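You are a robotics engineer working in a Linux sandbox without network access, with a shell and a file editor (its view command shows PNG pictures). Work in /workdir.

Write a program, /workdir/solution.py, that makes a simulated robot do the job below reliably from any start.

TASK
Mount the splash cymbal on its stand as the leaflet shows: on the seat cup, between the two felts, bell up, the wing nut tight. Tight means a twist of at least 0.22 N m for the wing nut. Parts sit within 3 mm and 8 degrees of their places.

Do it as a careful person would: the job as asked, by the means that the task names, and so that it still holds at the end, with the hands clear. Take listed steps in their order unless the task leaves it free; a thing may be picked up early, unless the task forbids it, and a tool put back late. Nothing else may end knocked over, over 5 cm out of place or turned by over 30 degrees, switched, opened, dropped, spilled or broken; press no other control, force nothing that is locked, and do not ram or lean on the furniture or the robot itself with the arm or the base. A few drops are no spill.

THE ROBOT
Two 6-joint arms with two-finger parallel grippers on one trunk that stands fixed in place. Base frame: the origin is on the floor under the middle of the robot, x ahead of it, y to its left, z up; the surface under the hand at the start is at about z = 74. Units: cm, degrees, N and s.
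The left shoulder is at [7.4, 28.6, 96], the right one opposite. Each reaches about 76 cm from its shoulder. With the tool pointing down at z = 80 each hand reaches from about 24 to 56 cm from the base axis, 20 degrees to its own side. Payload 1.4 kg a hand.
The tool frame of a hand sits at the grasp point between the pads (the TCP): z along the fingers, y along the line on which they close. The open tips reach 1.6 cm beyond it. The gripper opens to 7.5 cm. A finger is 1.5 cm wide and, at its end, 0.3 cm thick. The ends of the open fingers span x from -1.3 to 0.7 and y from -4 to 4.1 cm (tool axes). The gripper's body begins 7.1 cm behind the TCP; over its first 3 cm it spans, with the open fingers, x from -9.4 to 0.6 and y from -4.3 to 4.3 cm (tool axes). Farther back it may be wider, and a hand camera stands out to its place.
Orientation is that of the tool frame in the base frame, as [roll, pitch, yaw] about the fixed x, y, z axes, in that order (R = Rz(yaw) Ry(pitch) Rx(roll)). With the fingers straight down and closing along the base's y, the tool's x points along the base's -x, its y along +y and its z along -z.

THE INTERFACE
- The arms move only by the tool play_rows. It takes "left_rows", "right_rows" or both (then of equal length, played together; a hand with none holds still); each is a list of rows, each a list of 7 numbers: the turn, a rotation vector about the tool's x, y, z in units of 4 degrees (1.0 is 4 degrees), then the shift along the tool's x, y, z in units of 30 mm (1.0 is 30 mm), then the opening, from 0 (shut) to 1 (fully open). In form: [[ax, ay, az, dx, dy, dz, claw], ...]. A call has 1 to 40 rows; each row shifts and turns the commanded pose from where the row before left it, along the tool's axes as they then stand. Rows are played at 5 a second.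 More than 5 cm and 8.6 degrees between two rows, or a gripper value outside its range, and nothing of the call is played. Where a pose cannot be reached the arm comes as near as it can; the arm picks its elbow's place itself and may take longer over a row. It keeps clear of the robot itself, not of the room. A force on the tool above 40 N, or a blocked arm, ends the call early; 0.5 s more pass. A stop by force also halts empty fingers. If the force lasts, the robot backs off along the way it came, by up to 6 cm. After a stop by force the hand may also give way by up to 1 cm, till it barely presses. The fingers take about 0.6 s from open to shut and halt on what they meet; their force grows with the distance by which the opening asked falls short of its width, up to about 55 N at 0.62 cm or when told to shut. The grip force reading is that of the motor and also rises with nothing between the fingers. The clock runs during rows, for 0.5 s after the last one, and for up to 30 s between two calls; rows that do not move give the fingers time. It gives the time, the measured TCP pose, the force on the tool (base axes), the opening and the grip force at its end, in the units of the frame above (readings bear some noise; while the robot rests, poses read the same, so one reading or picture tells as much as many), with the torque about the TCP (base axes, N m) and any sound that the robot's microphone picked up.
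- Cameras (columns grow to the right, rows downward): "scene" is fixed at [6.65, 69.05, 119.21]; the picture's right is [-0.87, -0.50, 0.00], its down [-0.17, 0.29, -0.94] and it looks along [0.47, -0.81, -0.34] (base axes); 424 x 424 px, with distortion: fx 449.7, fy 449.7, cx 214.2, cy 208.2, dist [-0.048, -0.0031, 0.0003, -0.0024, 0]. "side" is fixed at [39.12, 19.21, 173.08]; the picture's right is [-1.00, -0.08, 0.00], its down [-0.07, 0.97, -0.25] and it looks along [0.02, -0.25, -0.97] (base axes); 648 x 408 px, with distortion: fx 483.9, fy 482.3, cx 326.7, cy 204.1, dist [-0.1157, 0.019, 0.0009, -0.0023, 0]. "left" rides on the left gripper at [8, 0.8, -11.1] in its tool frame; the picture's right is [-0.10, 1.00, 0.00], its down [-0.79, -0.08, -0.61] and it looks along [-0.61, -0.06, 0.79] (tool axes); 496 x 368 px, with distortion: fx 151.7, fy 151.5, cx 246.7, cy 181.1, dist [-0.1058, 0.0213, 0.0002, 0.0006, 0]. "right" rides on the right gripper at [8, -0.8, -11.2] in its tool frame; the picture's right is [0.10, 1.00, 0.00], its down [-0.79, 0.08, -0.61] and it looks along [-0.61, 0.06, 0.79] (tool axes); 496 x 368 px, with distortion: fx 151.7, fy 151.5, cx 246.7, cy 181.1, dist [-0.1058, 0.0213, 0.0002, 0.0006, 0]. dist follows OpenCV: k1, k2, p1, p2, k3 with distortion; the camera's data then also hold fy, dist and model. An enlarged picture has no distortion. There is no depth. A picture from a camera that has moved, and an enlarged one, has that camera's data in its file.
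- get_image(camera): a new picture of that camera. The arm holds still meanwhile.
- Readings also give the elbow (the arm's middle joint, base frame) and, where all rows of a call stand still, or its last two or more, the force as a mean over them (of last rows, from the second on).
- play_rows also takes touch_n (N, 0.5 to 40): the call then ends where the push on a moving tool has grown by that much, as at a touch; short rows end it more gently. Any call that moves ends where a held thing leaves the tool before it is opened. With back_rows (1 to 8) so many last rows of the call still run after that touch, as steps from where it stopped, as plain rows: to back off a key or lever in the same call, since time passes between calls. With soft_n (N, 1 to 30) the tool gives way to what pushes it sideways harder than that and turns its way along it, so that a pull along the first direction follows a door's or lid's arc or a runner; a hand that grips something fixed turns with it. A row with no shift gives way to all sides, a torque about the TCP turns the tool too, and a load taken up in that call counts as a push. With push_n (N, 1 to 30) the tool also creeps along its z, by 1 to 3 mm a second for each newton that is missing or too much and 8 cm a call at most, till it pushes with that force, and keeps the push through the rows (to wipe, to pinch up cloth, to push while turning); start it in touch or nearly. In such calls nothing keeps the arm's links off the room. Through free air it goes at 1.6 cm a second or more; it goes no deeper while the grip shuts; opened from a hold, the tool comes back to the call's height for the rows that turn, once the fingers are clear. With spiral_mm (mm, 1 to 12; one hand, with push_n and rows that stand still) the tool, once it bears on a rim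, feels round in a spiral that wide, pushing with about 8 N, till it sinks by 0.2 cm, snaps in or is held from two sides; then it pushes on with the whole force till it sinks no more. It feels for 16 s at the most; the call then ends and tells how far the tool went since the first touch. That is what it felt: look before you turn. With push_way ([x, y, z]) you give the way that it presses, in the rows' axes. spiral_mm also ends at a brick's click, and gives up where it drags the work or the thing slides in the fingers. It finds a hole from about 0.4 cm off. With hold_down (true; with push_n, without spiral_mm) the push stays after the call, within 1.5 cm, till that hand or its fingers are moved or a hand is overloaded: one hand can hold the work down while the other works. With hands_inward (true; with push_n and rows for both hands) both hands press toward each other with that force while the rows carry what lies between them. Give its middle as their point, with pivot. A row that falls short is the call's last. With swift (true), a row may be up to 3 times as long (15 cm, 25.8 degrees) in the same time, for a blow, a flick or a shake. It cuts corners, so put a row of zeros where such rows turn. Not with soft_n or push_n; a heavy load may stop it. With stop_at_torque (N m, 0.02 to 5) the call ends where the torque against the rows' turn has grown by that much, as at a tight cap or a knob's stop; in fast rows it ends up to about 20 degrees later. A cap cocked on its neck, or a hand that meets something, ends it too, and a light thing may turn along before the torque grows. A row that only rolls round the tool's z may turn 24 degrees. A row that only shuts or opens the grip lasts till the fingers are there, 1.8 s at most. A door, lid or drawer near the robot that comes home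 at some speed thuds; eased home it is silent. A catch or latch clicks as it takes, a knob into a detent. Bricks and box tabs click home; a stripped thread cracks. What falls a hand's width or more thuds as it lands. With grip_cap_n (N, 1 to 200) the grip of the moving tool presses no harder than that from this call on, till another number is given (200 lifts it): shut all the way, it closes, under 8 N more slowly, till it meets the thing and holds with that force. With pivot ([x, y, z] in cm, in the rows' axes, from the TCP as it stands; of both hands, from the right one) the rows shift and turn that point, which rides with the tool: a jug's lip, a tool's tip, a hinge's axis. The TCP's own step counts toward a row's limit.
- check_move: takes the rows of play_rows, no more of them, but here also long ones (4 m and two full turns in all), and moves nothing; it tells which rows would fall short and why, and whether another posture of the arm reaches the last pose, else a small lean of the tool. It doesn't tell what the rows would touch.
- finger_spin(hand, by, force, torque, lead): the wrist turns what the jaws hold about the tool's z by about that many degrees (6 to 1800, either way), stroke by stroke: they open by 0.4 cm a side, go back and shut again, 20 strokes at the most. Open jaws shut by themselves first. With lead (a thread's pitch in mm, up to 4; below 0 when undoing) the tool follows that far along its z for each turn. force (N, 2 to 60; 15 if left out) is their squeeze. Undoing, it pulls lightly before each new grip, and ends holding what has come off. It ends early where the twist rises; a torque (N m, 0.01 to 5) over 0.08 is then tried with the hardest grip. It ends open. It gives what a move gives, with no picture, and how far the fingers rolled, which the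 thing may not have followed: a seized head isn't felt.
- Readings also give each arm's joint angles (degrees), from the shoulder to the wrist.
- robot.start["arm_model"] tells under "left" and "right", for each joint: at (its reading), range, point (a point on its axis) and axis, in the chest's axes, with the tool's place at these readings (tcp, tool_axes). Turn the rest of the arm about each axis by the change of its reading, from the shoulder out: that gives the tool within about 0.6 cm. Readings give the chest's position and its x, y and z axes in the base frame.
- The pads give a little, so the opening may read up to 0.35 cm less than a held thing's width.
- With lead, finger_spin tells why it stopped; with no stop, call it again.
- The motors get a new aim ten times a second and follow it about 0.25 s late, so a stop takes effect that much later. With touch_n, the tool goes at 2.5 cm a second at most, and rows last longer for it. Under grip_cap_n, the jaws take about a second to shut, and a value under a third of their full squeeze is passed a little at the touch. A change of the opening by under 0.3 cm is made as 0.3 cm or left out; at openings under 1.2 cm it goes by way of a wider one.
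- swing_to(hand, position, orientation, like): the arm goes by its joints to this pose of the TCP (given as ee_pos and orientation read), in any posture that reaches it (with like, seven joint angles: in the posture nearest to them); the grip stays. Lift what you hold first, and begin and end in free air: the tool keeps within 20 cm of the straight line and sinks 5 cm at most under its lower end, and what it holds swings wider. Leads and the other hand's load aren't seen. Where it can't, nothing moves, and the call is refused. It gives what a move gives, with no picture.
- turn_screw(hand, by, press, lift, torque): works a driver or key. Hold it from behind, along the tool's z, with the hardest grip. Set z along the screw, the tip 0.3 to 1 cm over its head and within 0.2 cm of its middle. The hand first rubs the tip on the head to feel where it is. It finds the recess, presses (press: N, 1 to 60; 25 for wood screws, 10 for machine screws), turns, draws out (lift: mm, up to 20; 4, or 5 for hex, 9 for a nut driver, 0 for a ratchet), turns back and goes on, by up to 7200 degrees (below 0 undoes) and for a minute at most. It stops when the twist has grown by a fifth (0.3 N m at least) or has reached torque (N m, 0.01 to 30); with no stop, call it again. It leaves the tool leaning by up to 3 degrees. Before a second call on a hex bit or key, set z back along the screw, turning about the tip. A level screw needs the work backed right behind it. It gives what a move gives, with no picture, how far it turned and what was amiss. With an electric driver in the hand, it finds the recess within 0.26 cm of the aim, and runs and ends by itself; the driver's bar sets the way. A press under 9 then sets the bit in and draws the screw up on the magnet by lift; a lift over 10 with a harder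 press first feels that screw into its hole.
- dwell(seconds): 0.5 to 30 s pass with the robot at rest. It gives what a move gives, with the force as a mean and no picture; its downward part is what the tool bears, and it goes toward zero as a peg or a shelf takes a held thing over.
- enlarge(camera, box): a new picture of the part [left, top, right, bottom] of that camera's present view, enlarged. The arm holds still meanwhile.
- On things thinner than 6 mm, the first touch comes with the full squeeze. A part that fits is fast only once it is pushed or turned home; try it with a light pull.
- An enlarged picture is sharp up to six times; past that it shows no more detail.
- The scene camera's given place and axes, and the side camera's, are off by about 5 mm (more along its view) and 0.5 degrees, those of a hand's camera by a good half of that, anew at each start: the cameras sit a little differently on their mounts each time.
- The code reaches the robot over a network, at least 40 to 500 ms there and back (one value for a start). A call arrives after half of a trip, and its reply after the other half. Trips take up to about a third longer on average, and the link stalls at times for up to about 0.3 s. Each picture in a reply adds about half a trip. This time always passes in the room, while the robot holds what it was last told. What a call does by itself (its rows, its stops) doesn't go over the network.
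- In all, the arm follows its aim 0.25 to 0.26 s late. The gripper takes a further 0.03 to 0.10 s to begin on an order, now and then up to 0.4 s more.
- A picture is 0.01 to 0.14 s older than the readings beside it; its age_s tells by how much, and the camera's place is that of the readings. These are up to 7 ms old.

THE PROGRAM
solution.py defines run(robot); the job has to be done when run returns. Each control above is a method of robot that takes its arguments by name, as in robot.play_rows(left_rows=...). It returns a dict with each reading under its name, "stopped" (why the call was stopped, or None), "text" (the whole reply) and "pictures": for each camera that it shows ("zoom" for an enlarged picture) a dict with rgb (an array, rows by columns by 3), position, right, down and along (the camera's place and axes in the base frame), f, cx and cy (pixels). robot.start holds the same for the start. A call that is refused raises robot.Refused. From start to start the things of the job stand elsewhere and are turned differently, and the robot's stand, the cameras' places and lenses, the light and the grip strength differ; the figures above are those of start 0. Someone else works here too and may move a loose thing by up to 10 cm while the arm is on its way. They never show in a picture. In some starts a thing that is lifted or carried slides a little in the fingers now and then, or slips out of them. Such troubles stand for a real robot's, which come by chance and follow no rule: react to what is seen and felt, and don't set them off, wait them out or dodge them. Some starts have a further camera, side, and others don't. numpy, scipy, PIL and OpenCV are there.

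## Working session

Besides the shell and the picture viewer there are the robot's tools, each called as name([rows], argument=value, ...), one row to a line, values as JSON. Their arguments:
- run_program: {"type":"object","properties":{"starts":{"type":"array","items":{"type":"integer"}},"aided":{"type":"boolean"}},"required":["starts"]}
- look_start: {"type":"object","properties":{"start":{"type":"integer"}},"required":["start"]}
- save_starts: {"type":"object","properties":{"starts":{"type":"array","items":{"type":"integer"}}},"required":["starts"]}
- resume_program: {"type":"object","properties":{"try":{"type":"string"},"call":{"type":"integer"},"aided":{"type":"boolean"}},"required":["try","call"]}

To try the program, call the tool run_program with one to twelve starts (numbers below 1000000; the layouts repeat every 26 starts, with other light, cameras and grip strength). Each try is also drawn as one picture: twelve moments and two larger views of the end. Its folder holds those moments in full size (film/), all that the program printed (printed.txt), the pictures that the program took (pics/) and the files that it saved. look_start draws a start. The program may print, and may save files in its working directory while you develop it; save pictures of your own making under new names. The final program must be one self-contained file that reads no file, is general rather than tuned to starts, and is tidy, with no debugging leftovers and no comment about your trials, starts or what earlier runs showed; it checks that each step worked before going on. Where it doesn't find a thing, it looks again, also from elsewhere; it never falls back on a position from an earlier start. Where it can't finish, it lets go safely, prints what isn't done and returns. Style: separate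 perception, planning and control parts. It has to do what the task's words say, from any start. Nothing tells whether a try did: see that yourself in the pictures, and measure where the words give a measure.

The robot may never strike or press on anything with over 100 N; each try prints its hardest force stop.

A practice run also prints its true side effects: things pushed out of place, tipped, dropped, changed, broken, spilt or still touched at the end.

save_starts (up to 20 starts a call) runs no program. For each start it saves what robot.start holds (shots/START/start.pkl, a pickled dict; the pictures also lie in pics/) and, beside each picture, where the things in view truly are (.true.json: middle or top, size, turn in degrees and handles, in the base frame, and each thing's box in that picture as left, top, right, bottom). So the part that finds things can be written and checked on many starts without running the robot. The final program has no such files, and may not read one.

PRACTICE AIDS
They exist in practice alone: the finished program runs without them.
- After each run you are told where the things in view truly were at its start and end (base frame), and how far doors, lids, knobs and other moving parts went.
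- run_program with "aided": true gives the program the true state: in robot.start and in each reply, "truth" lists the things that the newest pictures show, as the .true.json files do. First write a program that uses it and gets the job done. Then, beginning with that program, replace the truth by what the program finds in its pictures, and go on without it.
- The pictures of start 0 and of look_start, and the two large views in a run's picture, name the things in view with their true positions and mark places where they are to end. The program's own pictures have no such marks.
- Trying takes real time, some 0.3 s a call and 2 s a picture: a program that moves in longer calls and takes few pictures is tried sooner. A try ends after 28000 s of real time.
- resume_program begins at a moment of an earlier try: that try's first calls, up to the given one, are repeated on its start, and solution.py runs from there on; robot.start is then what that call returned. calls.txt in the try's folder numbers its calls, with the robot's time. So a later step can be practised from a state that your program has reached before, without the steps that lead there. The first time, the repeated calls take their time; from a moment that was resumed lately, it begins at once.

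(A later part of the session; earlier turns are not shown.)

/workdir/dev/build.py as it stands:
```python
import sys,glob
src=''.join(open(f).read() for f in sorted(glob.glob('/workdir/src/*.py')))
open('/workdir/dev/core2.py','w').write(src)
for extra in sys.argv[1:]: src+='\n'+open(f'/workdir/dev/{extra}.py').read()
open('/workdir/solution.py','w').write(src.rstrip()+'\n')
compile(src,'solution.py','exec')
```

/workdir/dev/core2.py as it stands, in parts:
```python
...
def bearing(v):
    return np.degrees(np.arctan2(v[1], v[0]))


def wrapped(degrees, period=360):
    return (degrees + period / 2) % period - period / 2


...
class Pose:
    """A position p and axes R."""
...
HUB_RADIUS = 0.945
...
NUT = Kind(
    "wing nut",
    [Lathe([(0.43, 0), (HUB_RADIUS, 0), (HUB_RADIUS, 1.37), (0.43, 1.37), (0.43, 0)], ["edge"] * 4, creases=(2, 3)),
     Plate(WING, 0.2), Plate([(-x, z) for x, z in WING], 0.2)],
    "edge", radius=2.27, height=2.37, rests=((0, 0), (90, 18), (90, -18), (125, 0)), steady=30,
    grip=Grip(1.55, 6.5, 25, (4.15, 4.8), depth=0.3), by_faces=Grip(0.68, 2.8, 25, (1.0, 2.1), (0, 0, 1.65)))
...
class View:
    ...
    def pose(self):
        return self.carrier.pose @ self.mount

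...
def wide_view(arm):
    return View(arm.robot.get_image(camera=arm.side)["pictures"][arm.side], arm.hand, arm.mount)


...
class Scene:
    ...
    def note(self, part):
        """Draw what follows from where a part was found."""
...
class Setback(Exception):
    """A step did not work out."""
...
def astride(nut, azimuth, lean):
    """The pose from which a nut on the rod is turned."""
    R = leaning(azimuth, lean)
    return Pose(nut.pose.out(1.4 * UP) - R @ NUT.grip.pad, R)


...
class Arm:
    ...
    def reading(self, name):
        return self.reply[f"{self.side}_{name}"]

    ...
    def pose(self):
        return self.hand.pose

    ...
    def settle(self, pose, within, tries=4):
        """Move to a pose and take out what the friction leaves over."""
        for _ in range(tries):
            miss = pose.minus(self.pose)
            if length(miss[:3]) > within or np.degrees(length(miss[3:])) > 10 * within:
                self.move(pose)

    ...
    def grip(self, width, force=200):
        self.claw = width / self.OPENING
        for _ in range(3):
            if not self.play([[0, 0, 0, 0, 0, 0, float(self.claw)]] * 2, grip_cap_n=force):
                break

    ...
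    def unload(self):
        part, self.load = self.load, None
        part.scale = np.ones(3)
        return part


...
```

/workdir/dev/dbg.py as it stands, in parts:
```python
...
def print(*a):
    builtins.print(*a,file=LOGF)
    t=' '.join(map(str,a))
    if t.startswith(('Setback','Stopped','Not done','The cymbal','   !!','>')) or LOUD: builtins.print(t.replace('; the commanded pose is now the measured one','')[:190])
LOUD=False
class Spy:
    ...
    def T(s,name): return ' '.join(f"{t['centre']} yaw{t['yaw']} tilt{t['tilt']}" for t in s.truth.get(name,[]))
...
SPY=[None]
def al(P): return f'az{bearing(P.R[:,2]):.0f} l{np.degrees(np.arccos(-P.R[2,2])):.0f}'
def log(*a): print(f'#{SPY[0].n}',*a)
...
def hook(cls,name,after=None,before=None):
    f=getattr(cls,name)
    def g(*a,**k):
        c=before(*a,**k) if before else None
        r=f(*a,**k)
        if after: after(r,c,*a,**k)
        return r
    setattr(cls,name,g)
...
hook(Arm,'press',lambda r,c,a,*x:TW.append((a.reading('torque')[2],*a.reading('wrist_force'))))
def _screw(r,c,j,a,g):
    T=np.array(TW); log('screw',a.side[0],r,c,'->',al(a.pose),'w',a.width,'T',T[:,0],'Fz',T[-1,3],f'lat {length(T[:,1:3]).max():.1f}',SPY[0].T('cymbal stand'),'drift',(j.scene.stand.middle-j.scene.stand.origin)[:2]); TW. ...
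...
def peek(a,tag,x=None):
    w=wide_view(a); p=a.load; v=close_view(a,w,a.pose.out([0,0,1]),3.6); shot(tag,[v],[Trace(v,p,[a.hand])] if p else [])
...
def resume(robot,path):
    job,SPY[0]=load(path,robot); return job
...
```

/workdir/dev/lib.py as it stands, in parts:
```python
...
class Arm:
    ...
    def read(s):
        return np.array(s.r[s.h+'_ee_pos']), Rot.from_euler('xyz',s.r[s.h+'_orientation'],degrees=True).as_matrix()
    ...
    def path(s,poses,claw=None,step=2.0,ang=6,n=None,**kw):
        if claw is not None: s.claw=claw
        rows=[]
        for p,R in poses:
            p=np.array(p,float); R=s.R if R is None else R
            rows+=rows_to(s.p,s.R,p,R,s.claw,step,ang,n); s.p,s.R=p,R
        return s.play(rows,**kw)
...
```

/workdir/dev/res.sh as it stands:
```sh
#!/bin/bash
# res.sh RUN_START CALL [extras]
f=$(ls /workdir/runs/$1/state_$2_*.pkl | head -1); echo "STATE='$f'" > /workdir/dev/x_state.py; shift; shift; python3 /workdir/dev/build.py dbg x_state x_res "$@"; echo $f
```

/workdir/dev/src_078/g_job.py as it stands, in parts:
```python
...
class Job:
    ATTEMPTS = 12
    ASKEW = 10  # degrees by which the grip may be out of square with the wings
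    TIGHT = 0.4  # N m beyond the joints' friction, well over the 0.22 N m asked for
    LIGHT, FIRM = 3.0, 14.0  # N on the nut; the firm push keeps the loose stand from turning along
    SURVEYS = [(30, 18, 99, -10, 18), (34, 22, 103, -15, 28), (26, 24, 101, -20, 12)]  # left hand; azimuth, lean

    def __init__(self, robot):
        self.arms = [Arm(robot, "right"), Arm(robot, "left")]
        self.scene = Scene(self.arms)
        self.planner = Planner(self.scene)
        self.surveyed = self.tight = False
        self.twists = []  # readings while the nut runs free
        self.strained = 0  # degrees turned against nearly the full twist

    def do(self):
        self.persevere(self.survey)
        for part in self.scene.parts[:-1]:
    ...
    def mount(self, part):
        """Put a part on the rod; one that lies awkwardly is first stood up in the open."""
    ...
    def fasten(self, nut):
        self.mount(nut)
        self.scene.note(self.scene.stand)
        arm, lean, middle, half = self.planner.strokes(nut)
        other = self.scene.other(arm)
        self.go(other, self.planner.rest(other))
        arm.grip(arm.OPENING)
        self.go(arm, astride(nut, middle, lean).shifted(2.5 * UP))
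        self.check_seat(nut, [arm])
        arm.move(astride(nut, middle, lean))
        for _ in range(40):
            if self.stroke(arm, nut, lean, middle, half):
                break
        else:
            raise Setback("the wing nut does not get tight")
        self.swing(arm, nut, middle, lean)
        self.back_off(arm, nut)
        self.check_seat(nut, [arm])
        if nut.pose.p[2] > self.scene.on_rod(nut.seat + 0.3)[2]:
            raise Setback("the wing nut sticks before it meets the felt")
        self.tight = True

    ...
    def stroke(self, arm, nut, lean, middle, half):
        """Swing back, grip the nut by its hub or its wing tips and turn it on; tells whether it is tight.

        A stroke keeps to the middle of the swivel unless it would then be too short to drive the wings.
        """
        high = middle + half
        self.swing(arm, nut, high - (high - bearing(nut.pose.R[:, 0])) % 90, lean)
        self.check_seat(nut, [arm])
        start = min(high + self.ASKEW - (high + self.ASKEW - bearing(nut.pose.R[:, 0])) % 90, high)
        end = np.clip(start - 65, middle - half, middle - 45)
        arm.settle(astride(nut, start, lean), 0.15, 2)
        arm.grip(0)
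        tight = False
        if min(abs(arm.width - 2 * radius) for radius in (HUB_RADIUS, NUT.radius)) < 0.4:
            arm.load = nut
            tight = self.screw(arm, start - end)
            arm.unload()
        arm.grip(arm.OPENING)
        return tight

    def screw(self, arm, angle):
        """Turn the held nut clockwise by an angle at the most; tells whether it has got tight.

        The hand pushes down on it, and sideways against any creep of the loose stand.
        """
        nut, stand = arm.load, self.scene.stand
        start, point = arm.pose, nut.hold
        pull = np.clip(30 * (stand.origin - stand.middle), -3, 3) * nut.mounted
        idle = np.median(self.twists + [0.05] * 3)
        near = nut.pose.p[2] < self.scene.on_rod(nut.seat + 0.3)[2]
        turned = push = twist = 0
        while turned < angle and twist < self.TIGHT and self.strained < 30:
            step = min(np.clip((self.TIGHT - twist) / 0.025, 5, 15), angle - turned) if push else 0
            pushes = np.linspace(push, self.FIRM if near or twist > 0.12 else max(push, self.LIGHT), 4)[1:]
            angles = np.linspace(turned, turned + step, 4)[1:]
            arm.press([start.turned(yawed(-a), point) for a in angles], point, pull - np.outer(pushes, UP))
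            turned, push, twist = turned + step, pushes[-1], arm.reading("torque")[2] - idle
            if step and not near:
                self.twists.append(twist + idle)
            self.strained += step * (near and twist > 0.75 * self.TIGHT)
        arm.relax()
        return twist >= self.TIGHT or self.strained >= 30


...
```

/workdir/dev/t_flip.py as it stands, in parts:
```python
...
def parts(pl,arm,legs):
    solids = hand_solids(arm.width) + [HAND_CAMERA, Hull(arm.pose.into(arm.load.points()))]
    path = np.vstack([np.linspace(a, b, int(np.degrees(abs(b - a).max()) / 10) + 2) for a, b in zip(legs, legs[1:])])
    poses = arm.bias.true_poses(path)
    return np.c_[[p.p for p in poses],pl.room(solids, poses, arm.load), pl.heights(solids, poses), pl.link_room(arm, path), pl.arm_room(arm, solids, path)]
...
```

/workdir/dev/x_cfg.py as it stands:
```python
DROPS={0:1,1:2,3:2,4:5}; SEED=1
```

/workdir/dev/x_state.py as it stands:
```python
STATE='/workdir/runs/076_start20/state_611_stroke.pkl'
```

```bash
cd /workdir && cat dev/x_res.py && python3 - <<'EOF'
import sys
sys.path.insert(0,'dev')
p='src/g_job.py'
s=open(p).read()
old='''        tight = False
        if min(abs(arm.width - 2 * radius) for radius in (HUB_RADIUS, NUT.radius)) < 0.4:
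            arm.load = nut
            tight = self.screw(arm, start - end)
            arm.unload()
'''
new='''        width, tight = arm.width, False
        if min(abs(width - 2 * radius) for radius in (HUB_RADIUS, NUT.radius)) < 0.4:
            arm.load = nut
            tight = self.screw(arm, start - end)
            if width - arm.width > 0.4:  # jaws that snap shut across the wings turn the nut back
                raise Setback("the fingers slipped off the wings")
            arm.unload()
'''
assert s.count(old)==1
s=s.replace(old,new)
old='''        self.mount(nut)
        self.scene.note(self.scene.stand)
'''
new='''        self.mount(nut)
        self.scene.note(self.scene.stand)
        self.strained = 0
'''
assert s.count(old)==1
s=s.replace(old,new)
open(p,'w').write(s)
EOF
grep -h ' screw ' runs/07[4-9]*/log.txt runs/080*/log.txt 2>/dev/null | awk '{for(i=1;i<=NF;i++) if($i=="w") print $(i+1)}' | sort -n | uniq -c | awk '{printf "%s:%s ",$2,$1}'
```

```text
def run(robot):
    job=resume(robot,STATE)
    def survey(j): pass
    Job.survey=survey
    for step in job.do, job.leave:
        try: step()
        except Impasse as e: print('Stopped',e)
    print('>',job.undone()); log('end')
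1.63:1 1.65:4 1.66:2 1.67:1 1.68:5 1.69:1 1.75:1 1.76:62 1.77:152 1.78:90 1.79:44 4.43:7 4.44:79 4.45:139 4.46:85 4.47:44 4.48:24 4.49:13 4.5:1 4.51:2 
```

```bash
cd /workdir && bash dev/res.sh 080_start243 641
```

```text
/workdir/runs/080_start243/state_641_stroke.pkl
```

resume_program(try="080_start243", call=641, aided=true)

```text
start 243: the program ran to its end; ended at 970 s after 65 calls; force stops 0; side effects: none; picture: runs/081_start243/film.png
truly, at the start (base frame, cm): seat cup middle [45.5, -10.5, 76.7], turned -90.0 degrees; cymbal felt middle [55.0, -10.5, 75.5], turned -90.0 degrees; splash cymbal middle [50.0, 20.0, 80.4], turned -90.0 degrees; cymbal felt middle [52.2, -18.7, 75.5], turned -63.0 degrees; wing nut middle [45.0, -19.0, 76.1], turned -65.0 degrees; cymbal stand middle [50.0, 2.0, 83.3], turned -90.0 degrees; grey parts board middle [50.0, 2.0, 77.8], turned -90.0 degrees
truly, at the end (base frame, cm): seat cup middle [50.1, 2.0, 88.9], turned -85.0 degrees; cymbal felt middle [50.1, 1.9, 88.6], turned -76.0 degrees; splash cymbal middle [50.1, 1.9, 88.7], turned -121.0 degrees; cymbal felt middle [50.0, 1.9, 90.0], turned -92.0 degrees; wing nut middle [50.0, 1.9, 91.9], turned -62.0 degrees; address label middle [46.3, 69.0, 81.5], turned -90.0 degrees
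   !! 656 ['stopped in row 4 (left hand): the held thing left the tool']
Setback: the wing nut left the fingers.
> lost wing nut at [52.38  2.67 91.33] w 0.4 from [ 45.74 -18.52  76.05] stand [50.07  2.45] now [50.0, 1.9, 91.9] yaw1.0 tilt0
> []
```

```bash
cd /workdir && cut -c1-240 runs/081_start243/log.txt; ls runs/081_start243/ov
```

```text
saved 641 survey
saved 641 mount0
saved 641 mount1
saved 641 mount2
saved 641 mount3
saved 641 fasten4
#646 gauge wing nut True 0.75 rod 0.93 hole [ 0.07 -0.04 -1.13] t1.1 y127 d [ 0.03 -0.05 -0.13] | truth [50.0, 1.9, 91.9] y-55.0 t0 tint [0.22 0.18]
saved 647 stroke
#650 gauge wing nut True 0.78 rod 0.85 hole [-0.02  0.1  -0.99] t0.9 y127 d [-0.05  0.1   0.01] | truth [50.0, 1.9, 91.9] y-55.0 t0 tint [0.42 0.16]
   !! 656 ['stopped in row 4 (left hand): the held thing left the tool; the commanded pose is now the measured one']
Setback: the wing nut left the fingers.
> lost wing nut at [52.38  2.67 91.33] w 0.4 from [ 45.74 -18.52  76.05] stand [50.07  2.45] now [50.0, 1.9, 91.9] yaw1.0 tilt0
#668 gauge wing nut True 0.85 rod 0.75 hole [-0.13  0.14 -1.  ] t0.8 y-178 d [-0.06  0.13  0.  ] | truth [50.0, 1.9, 91.9] y1.0 t0 tint [0.2  0.17] [0.21 0.28]
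#674 gauge wing nut True 0.81 rod 0.57 hole [ 0.11 -0.07 -1.14] t0.9 y-177 d [ 0.04 -0.07 -0.14] | truth [50.0, 1.9, 91.9] y1.0 t0 tint [0.21 0.13]
saved 675 stroke
#678 gauge wing nut True 0.77 rod 0.93 hole [ 0.    0.03 -1.05] t1.0 y-177 d [ 0.06  0.04 -0.05] | truth [50.0, 1.9, 91.9] y1.0 t0 tint [0.29 0.31]
#688 screw l False az3 l40 -> az-73 l39 w 1.65 T [-0.01 -0.1   0.    0.09  0.12  0.16  0.04  0.21  0.31] Fz 13.0 lat 3.2 [50.0, 1.9, 83.3] yaw-91.0 tilt0 drift [-0.01  0.01]
saved 689 stroke
#692 gauge wing nut True 0.87 rod 0.88 hole [ 0.02  0.06 -1.06] t1.5 y129 d [ 0.04  0.07 -0.06] | truth [50.0, 1.9, 91.9] y-52.0 t0 tint [0.19 0.16]
#697 screw l True az35 l40 -> az22 l41 w 4.42 T [0.04 0.57] Fz 13.3 lat 1.4 [50.0, 1.9, 83.3] yaw-91.0 tilt0 drift [0.   0.02]
#703 gauge wing nut True 0.81 rod 0.78 hole [ 0.1  -0.06 -1.14] t1.1 y118 d [ 0.07 -0.05 -0.14] | truth [50.0, 1.9, 91.9] y-62.0 t0 tint [0.22 0.11]
saved 703 withdraw
> []
#706 end
001_gauge.jpg
002_gauge.jpg
```

```bash
cd /workdir && python3 - <<'EOF'
p='src/g_job.py'
s=open(p).read()
old='''        arm.settle(astride(nut, start, lean), 0.15, 2)
        arm.grip(0)
        width, tight = arm.width, False
        if min(abs(width - 2 * radius) for radius in (HUB_RADIUS, NUT.radius)) < 0.4:
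'''
new='''        by_tips = abs(wrapped(start - bearing(nut.pose.R[:, 0]), 180)) > 45
        arm.settle(astride(nut, start, lean) @ Pose([self.INSET * by_tips, 0, 0]), 0.15, 2)
        arm.grip(0)
        width, tight = arm.width, False
        if min(abs(width - 2 * radius) for radius in (HUB_RADIUS, NUT.radius)) < 0.4:
'''
assert s.count(old)==1
s=s.replace(old,new)
old='''    TIGHT = 0.4 '''
new='''    INSET = 0.5  # brings the wing tips, which stand higher than the hub, to the middle of the pads
    TIGHT = 0.4 '''
s=s.replace(old,new)
open(p,'w').write(s)
EOF
cat > dev/x_cap.py <<'EOF'
def run(robot):
    job=resume(robot,STATE); i,lean,middle,half=job.args; arm=job.arms[i]; nut=job.scene.parts[-1]
    global LOUD,SAVE; LOUD=True; SAVE=False
    Job.INSET,Job.TIGHT=CFG
    hook(Arm,'press',lambda r,c,a,*x:(log('press',al(a.pose),a.width,a.reading('torque')[2],a.reading('wrist_force')),peek(a,'press')))
    hook(Arm,'grip',lambda r,c,a,w,*x:w==0 and peek(a,'grip'))
    job.strained=-100
    try:
        for k in range(1):
            if job.stroke(arm,nut,lean,middle,half): break
    except Setback as e: print('Setback',e)
    wide_view(arm); print(SPY[0].T('wing nut'))
EOF
echo "CFG=(0.0,0.7)" > dev/x_cfg.py; bash dev/res.sh 080_start243 641 x_cfg x_cap
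```

```text
/workdir/runs/080_start243/state_641_stroke.pkl
```

resume_program(try="080_start243", call=641, aided=true)

```text
start 243: the program ran to its end; ended at 879 s after 16 calls; force stops 0; side effects: splash felt1 is still touched; splash cymbal is still touched; splash nut is still touched; splash felt1 does not stay where it was left; splash nut does not stay where it was left; splash cup does not stay where it was left; picture: runs/082_start243/film.png
truly, at the start (base frame, cm): seat cup middle [45.5, -10.5, 76.7], turned -90.0 degrees; cymbal felt middle [55.0, -10.5, 75.5], turned -90.0 degrees; splash cymbal middle [50.0, 20.0, 80.4], turned -90.0 degrees; cymbal felt middle [52.2, -18.7, 75.5], turned -63.0 degrees; wing nut middle [45.0, -19.0, 76.1], turned -65.0 degrees; cymbal stand middle [50.0, 2.0, 83.3], turned -90.0 degrees; grey parts board middle [50.0, 2.0, 77.8], turned -90.0 degrees
truly, at the end (base frame, cm): seat cup middle [49.7, 1.0, 89.1], turned -75.0 degrees; splash cymbal middle [49.6, 1.0, 88.9], turned -85.0 degrees; cymbal felt middle [49.7, 1.2, 90.2], turned -42.0 degrees; wing nut middle [49.7, 0.9, 92.1], turned -48.0 degrees; cymbal stand middle [49.5, 1.2, 83.6], turned -83.0 degrees; grey parts board middle [50.0, 1.9, 77.8], turned -90.0 degrees; leaflet middle [77.6, -10.6, 87.3], turned -100.0 degrees
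#644 gauge wing nut True 0.85 rod 1.00 hole [-0.09  0.02 -1.04] t0.7 y126 d [-0.07  0.04 -0.04] | truth [50.0, 1.9, 91.9] y-55.0 t0 tint [0.16 0.2 ]
#650 press az30 l40 4.42 0.08 [0.7, -1.0, 16.6]
#653 press az18 l41 4.42 0.36 [1.2, -0.2, 13.7]
   !! 656 ['stopped in row 4 (left hand): the held thing left the tool']
Setback the wing nut left the fingers
[49.7, 0.9, 92.1] yaw-48.0 tilt2
```

```bash
cd /workdir && echo "CFG=(0.5,0.7)" > dev/x_cfg.py; bash dev/res.sh 080_start243 641 x_cfg x_cap
```

```text
/workdir/runs/080_start243/state_641_stroke.pkl
```

resume_program(try="080_start243", call=641, aided=true)

```text
start 243: the program ran to its end; ended at 877 s after 13 calls; force stops 0; side effects: splash felt1 is still touched; splash nut is still touched; picture: runs/083_start243/film.png
truly, at the start (base frame, cm): seat cup middle [45.5, -10.5, 76.7], turned -90.0 degrees; cymbal felt middle [55.0, -10.5, 75.5], turned -90.0 degrees; splash cymbal middle [50.0, 20.0, 80.4], turned -90.0 degrees; cymbal felt middle [52.2, -18.7, 75.5], turned -63.0 degrees; wing nut middle [45.0, -19.0, 76.1], turned -65.0 degrees; cymbal stand middle [50.0, 2.0, 83.3], turned -90.0 degrees; grey parts board middle [50.0, 2.0, 77.8], turned -90.0 degrees
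truly, at the end (base frame, cm): seat cup middle [50.1, 1.8, 88.9], turned -84.0 degrees; splash cymbal middle [50.0, 1.9, 88.7], turned -91.0 degrees; cymbal felt middle [50.1, 1.9, 89.9], turned -70.0 degrees; wing nut middle [50.0, 1.8, 91.9], turned 11.0 degrees; cymbal stand middle [50.0, 1.9, 83.3], turned -91.0 degrees; grey parts board middle [50.0, 1.9, 77.8], turned -90.0 degrees; leaflet middle [77.6, -10.6, 87.3], turned -100.0 degrees
#644 gauge wing nut True 0.83 rod 1.00 hole [-0.09  0.02 -1.04] t0.7 y126 d [-0.07  0.04 -0.04] | truth [50.0, 1.9, 91.9] y-55.0 t0 tint [0.17 0.2 ]
#650 press az31 l40 4.42 0.09 [2.8, -1.7, 16.6]
   !! 653 ['stopped in row 4 (left hand): the held thing left the tool']
Setback the wing nut left the fingers
[50.0, 1.8, 91.9] yaw11.0 tilt0
```

```bash
cd /workdir && ls runs/082_start243/ov runs/083_start243/ov && python3 - <<'EOF'
import cv2,glob,numpy as np
rows=[]
for r in ('082','083'):
    ims=[cv2.resize(cv2.imread(f),(620,460)) for f in sorted(glob.glob(f'runs/{r}_start243/ov/*'))]
    ims=(ims+[np.zeros_like(ims[0])]*3)[:3]
    rows.append(np.hstack(ims))
cv2.imwrite('pics/cap.png',np.vstack(rows))
EOF
```

```text
runs/082_start243/ov:
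001_grip.jpg
002_press.jpg
003_press.jpg

runs/083_start243/ov:
001_grip.jpg
002_press.jpg
```

View /workdir/pics/cap.png

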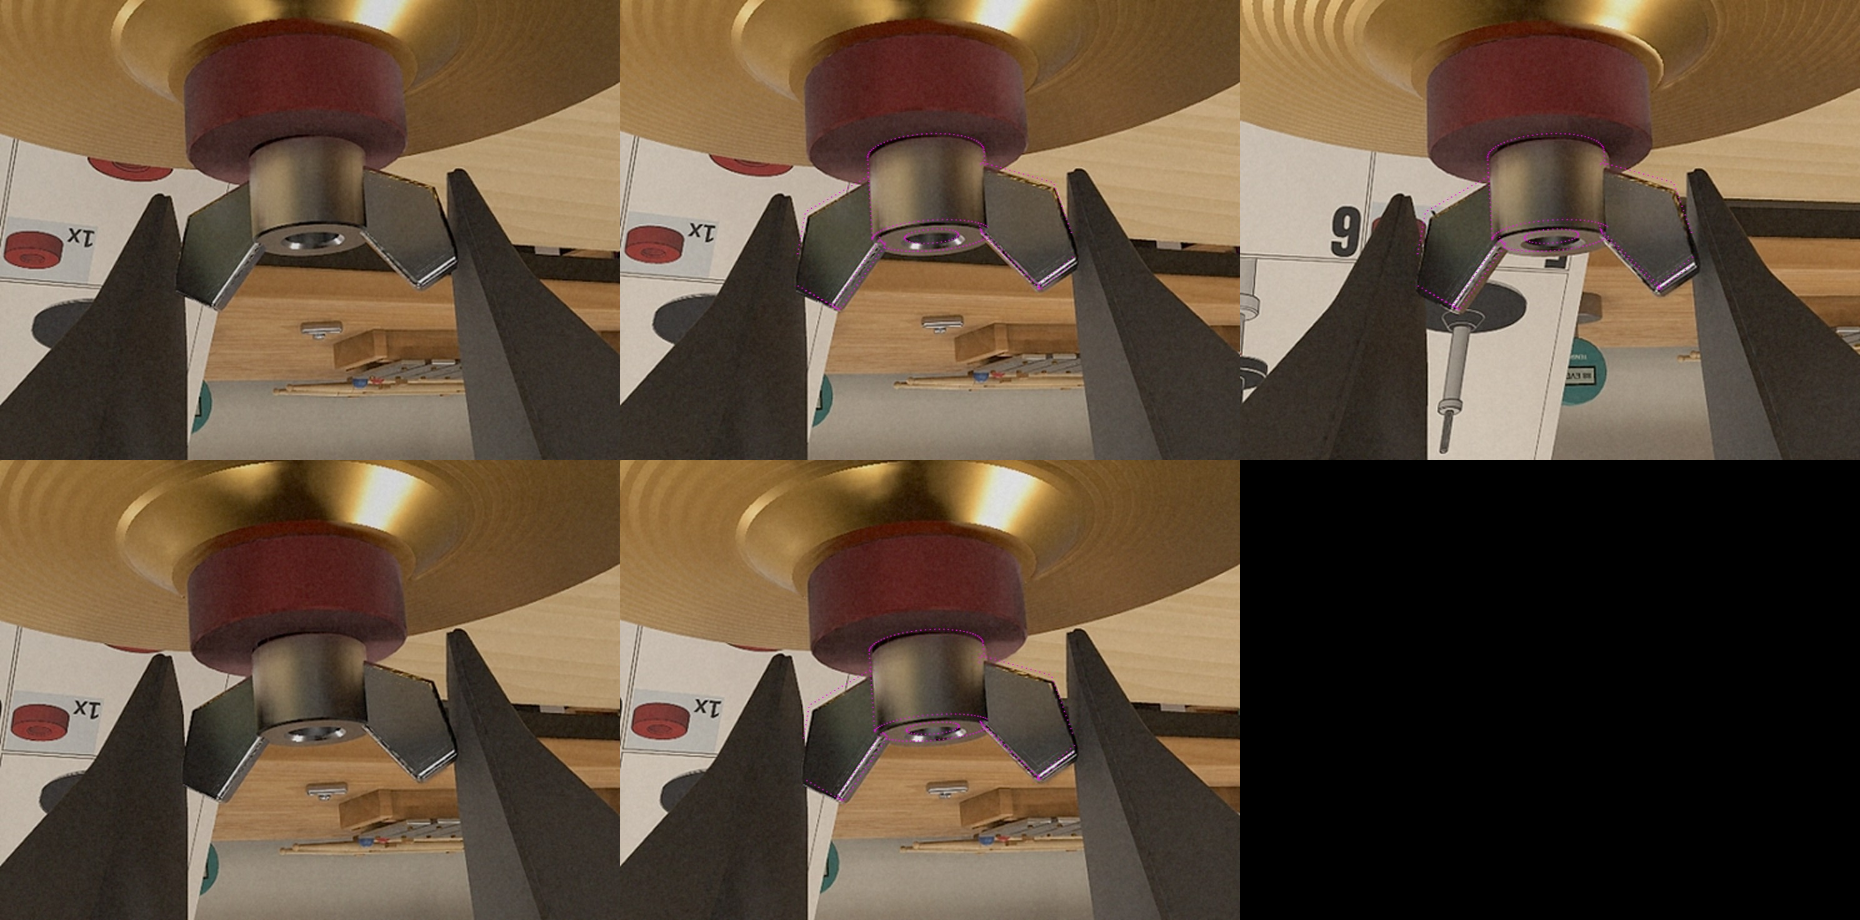

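```bash
cd /workdir && python3 - <<'EOF'
p='src/g_job.py'
s=open(p).read()
def rep(old,new):
    global s
    assert s.count(old)==1,old
    s=s.replace(old,new)
rep('''        by_tips = abs(wrapped(start - bearing(nut.pose.R[:, 0]), 180)) > 45
        arm.settle(astride(nut, start, lean) @ Pose([self.INSET * by_tips, 0, 0]), 0.15, 2)
''','''        arm.settle(astride(nut, start, lean), 0.15, 2)
''')
rep('''    INSET = 0.5  # brings the wing tips, which stand higher than the hub, to the middle of the pads
''','')
rep('''        high = middle + half
''','''        low, high = middle - half, middle + half
''')
rep('''np.clip(start - 65, middle - half, middle - 45)''','''np.clip(start - 65, low, middle - 45)''')
rep('''self.screw(arm, start - end)''','''self.screw(arm, start - end, spare=end - low)''')
rep('''    def screw(self, arm, angle):
        """Turn the held nut clockwise by an angle at the most; tells whether it has got tight.
''','''    def screw(self, arm, angle, spare=0):
        """Turn the held nut clockwise by an angle, and by a spare one if it resists; tells whether it has got tight.
''')
rep('''        turned = push = twist = 0
        while turned < angle and twist < self.TIGHT and self.strained < 30:
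            step = min(np.clip((self.TIGHT - twist) / 0.025, 5, 15), angle - turned) if push else 0
            pushes = np.linspace(push, self.FIRM if near or twist > 0.12 else max(push, self.LIGHT), 4)[1:]
''','''        turned = push = twist = resists = 0
        while turned < (limit := angle + spare * resists) and twist < self.TIGHT and self.strained < 30:
            step = min(np.clip((self.TIGHT - twist) / 0.025, 5, 15), limit - turned) if push else 0
            pushes = np.linspace(push, self.FIRM if near or resists else max(push, self.LIGHT), 4)[1:]
''')
rep('''            if step and not near:
''','''            resists = resists or twist > 0.12
            if step and not near:
''')
open(p,'w').write(s)
EOF
sed -i 's/def _screw(r,c,j,a,g):/def _screw(r,c,j,a,g,**k):/; s/hook(Job,.screw.,_screw,lambda j,a,g:al(a.pose))/hook(Job,"screw",_screw,lambda j,a,g,**k:al(a.pose))/' dev/dbg.py; grep -n '_screw' dev/dbg.py | cut -c1-100; sed -n '/def stroke/,$p' src/g_job.py;  bash dev/res.sh 080_start243 625
```

```text
100:def _screw(r,c,j,a,g,**k):
102:hook(Job,"screw",_screw,lambda j,a,g,**k:al(a.pose))
    def stroke(self, arm, nut, lean, middle, half):
        """Swing back, grip the nut by its hub or its wing tips and turn it on; tells whether it is tight.

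        A stroke keeps to the middle of the swivel unless it would then be too short to drive the wings.
        """
        low, high = middle - half, middle + half
        self.swing(arm, nut, high - (high - bearing(nut.pose.R[:, 0])) % 90, lean)
        self.check_seat(nut, [arm])
        start = min(high + self.ASKEW - (high + self.ASKEW - bearing(nut.pose.R[:, 0])) % 90, high)
        end = np.clip(start - 65, low, middle - 45)
        arm.settle(astride(nut, start, lean), 0.15, 2)
        arm.grip(0)
        width, tight = arm.width, False
        if min(abs(width - 2 * radius) for radius in (HUB_RADIUS, NUT.radius)) < 0.4:
            arm.load = nut
            tight = self.screw(arm, start - end, spare=end - low)
            if width - arm.width > 0.4:  # jaws that snap shut across the wings turn the nut back
                raise Setback("the fingers slipped off the wings")
            arm.unload()
        arm.grip(arm.OPENING)
        return tight

    def screw(self, arm, angle, spare=0):
        """Turn the held nut clockwise by an angle, and by a spare one if it resists; tells whether it has got tight.

        The hand pushes down on it, and sideways against any creep of the loose stand.
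        """
        nut, stand = arm.load, self.scene.stand
        start, point = arm.pose, nut.hold
        pull = np.clip(30 * (stand.origin - stand.middle), -3, 3) * nut.mounted
        idle = np.median(self.twists + [0.05] * 3)
        near = nut.pose.p[2] < self.scene.on_rod(nut.seat + 0.3)[2]
        turned = push = twist = resists = 0
        while turned < (limit := angle + spare * resists) and twist < self.TIGHT and self.strained < 30:
            step = min(np.clip((self.TIGHT - twist) / 0.025, 5, 15), limit - turned) if push else 0
            pushes = np.linspace(push, self.FIRM if near or resists else max(push, self.LIGHT), 4)[1:]
            angles = np.linspace(turned, turned + step, 4)[1:]
            arm.press([start.turned(yawed(-a), point) for a in angles], point, pull - np.outer(pushes, UP))
            turned, push, twist = turned + step, pushes[-1], arm.reading("torque")[2] - idle
            resists = resists or twist > 0.12
            if step and not near:
                self.twists.append(twist + idle)
            self.strained += step * (near and twist > 0.75 * self.TIGHT)
        arm.relax()
        return twist >= self.TIGHT or self.strained >= 30


def run(robot):
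    job = Job(robot)
    for step in job.do, job.leave:
        try:
            step()
        except Exception as trouble:  # whatever ends the job, the hands still have to let go
            print(f"Stopped: {trouble}.")
    print("Not done: " + ", ".join(job.undone()) + "." if job.undone() else "The cymbal is mounted.")
/workdir/runs/080_start243/state_625_stroke.pkl
```

resume_program(try="080_start243", call=625, aided=true)

```text
start 243: the program ran to its end; ended at 901 s after 39 calls; force stops 0; side effects: none; picture: runs/084_start243/film.png
truly, at the start (base frame, cm): seat cup middle [45.5, -10.5, 76.7], turned -90.0 degrees; cymbal felt middle [55.0, -10.5, 75.5], turned -90.0 degrees; splash cymbal middle [50.0, 20.0, 80.4], turned -90.0 degrees; cymbal felt middle [52.2, -18.7, 75.5], turned -63.0 degrees; wing nut middle [45.0, -19.0, 76.1], turned -65.0 degrees; cymbal stand middle [50.0, 2.0, 83.3], turned -90.0 degrees; grey parts board middle [50.0, 2.0, 77.8], turned -90.0 degrees
truly, at the end (base frame, cm): seat cup middle [50.1, 1.9, 88.9], turned -84.0 degrees; cymbal felt middle [50.1, 1.9, 88.6], turned -57.0 degrees; splash cymbal middle [50.1, 1.8, 88.7], turned -89.0 degrees; cymbal felt middle [50.2, 1.8, 90.0], turned -41.0 degrees; wing nut middle [50.1, 1.9, 91.9], turned -71.0 degrees; address label middle [46.3, 69.0, 81.5], turned -90.0 degrees
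> []
```

```bash
cd /workdir && cut -c1-240 runs/084_start243/log.txt
```

```text
saved 625 survey
saved 625 mount0
saved 625 mount1
saved 625 mount2
saved 625 mount3
saved 625 fasten4
#630 gauge wing nut True 0.85 rod 0.82 hole [ 0.06 -0.02 -1.1 ] t1.2 y-168 d [ 0.   -0.02 -0.1 ] | truth [50.0, 1.9, 91.9] y10.0 t0 tint [0.25 0.28]
saved 631 stroke
#634 gauge wing nut True 0.79 rod 0.85 hole [ 0.07  0.05 -1.09] t1.5 y-168 d [ 0.13  0.06 -0.09] | truth [50.0, 1.9, 91.9] y10.0 t0 tint [0.35 0.27]
#647 screw l False az12 l33 -> az-88 l32 w 1.68 T [0.01 0.06 0.02 0.08 0.12 0.1  0.3  0.32 0.44 0.43] Fz 13.8 lat 4.2 [50.1, 1.9, 83.4] yaw-92.0 tilt0 drift [-0. -0.]
saved 648 stroke
#651 gauge wing nut True 0.84 rod 1.00 hole [-0.    0.02 -1.07] t1.3 y118 d [ 0.04  0.03 -0.07] | truth [50.1, 1.9, 91.9] y-63.0 t0 tint [0.23 0.17]
#656 screw l True az28 l33 -> az15 l34 w 4.46 T [0.02 0.66] Fz 12.6 lat 2.1 [50.1, 1.9, 83.3] yaw-92.0 tilt0 drift [0.04 0.01]
#662 gauge wing nut True 0.79 rod 1.00 hole [ 0.14 -0.07 -1.18] t1.3 y109 d [ 0.11 -0.05 -0.18] | truth [50.1, 1.9, 91.9] y-71.0 t0 tint [0.24 0.17]
saved 662 withdraw
> []
#664 end
```

```bash
cd /workdir && python3 - <<'EOF'
p='src/g_job.py'
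s=open(p).read()
old='''            step = min(np.clip((self.TIGHT - twist) / 0.025, 5, 15), limit - turned) if push else 0
'''
new='''            stride = 5 if self.strained else np.clip((self.TIGHT - twist) / 0.025, 5, 15)
            step = min(stride, limit - turned) if push else 0
'''
assert s.count(old)==1
s=s.replace(old,new)
open(p,'w').write(s)
EOF
python3 dev/build.py dbg; cp -r src dev/src_085
```

```text
(no output)
```

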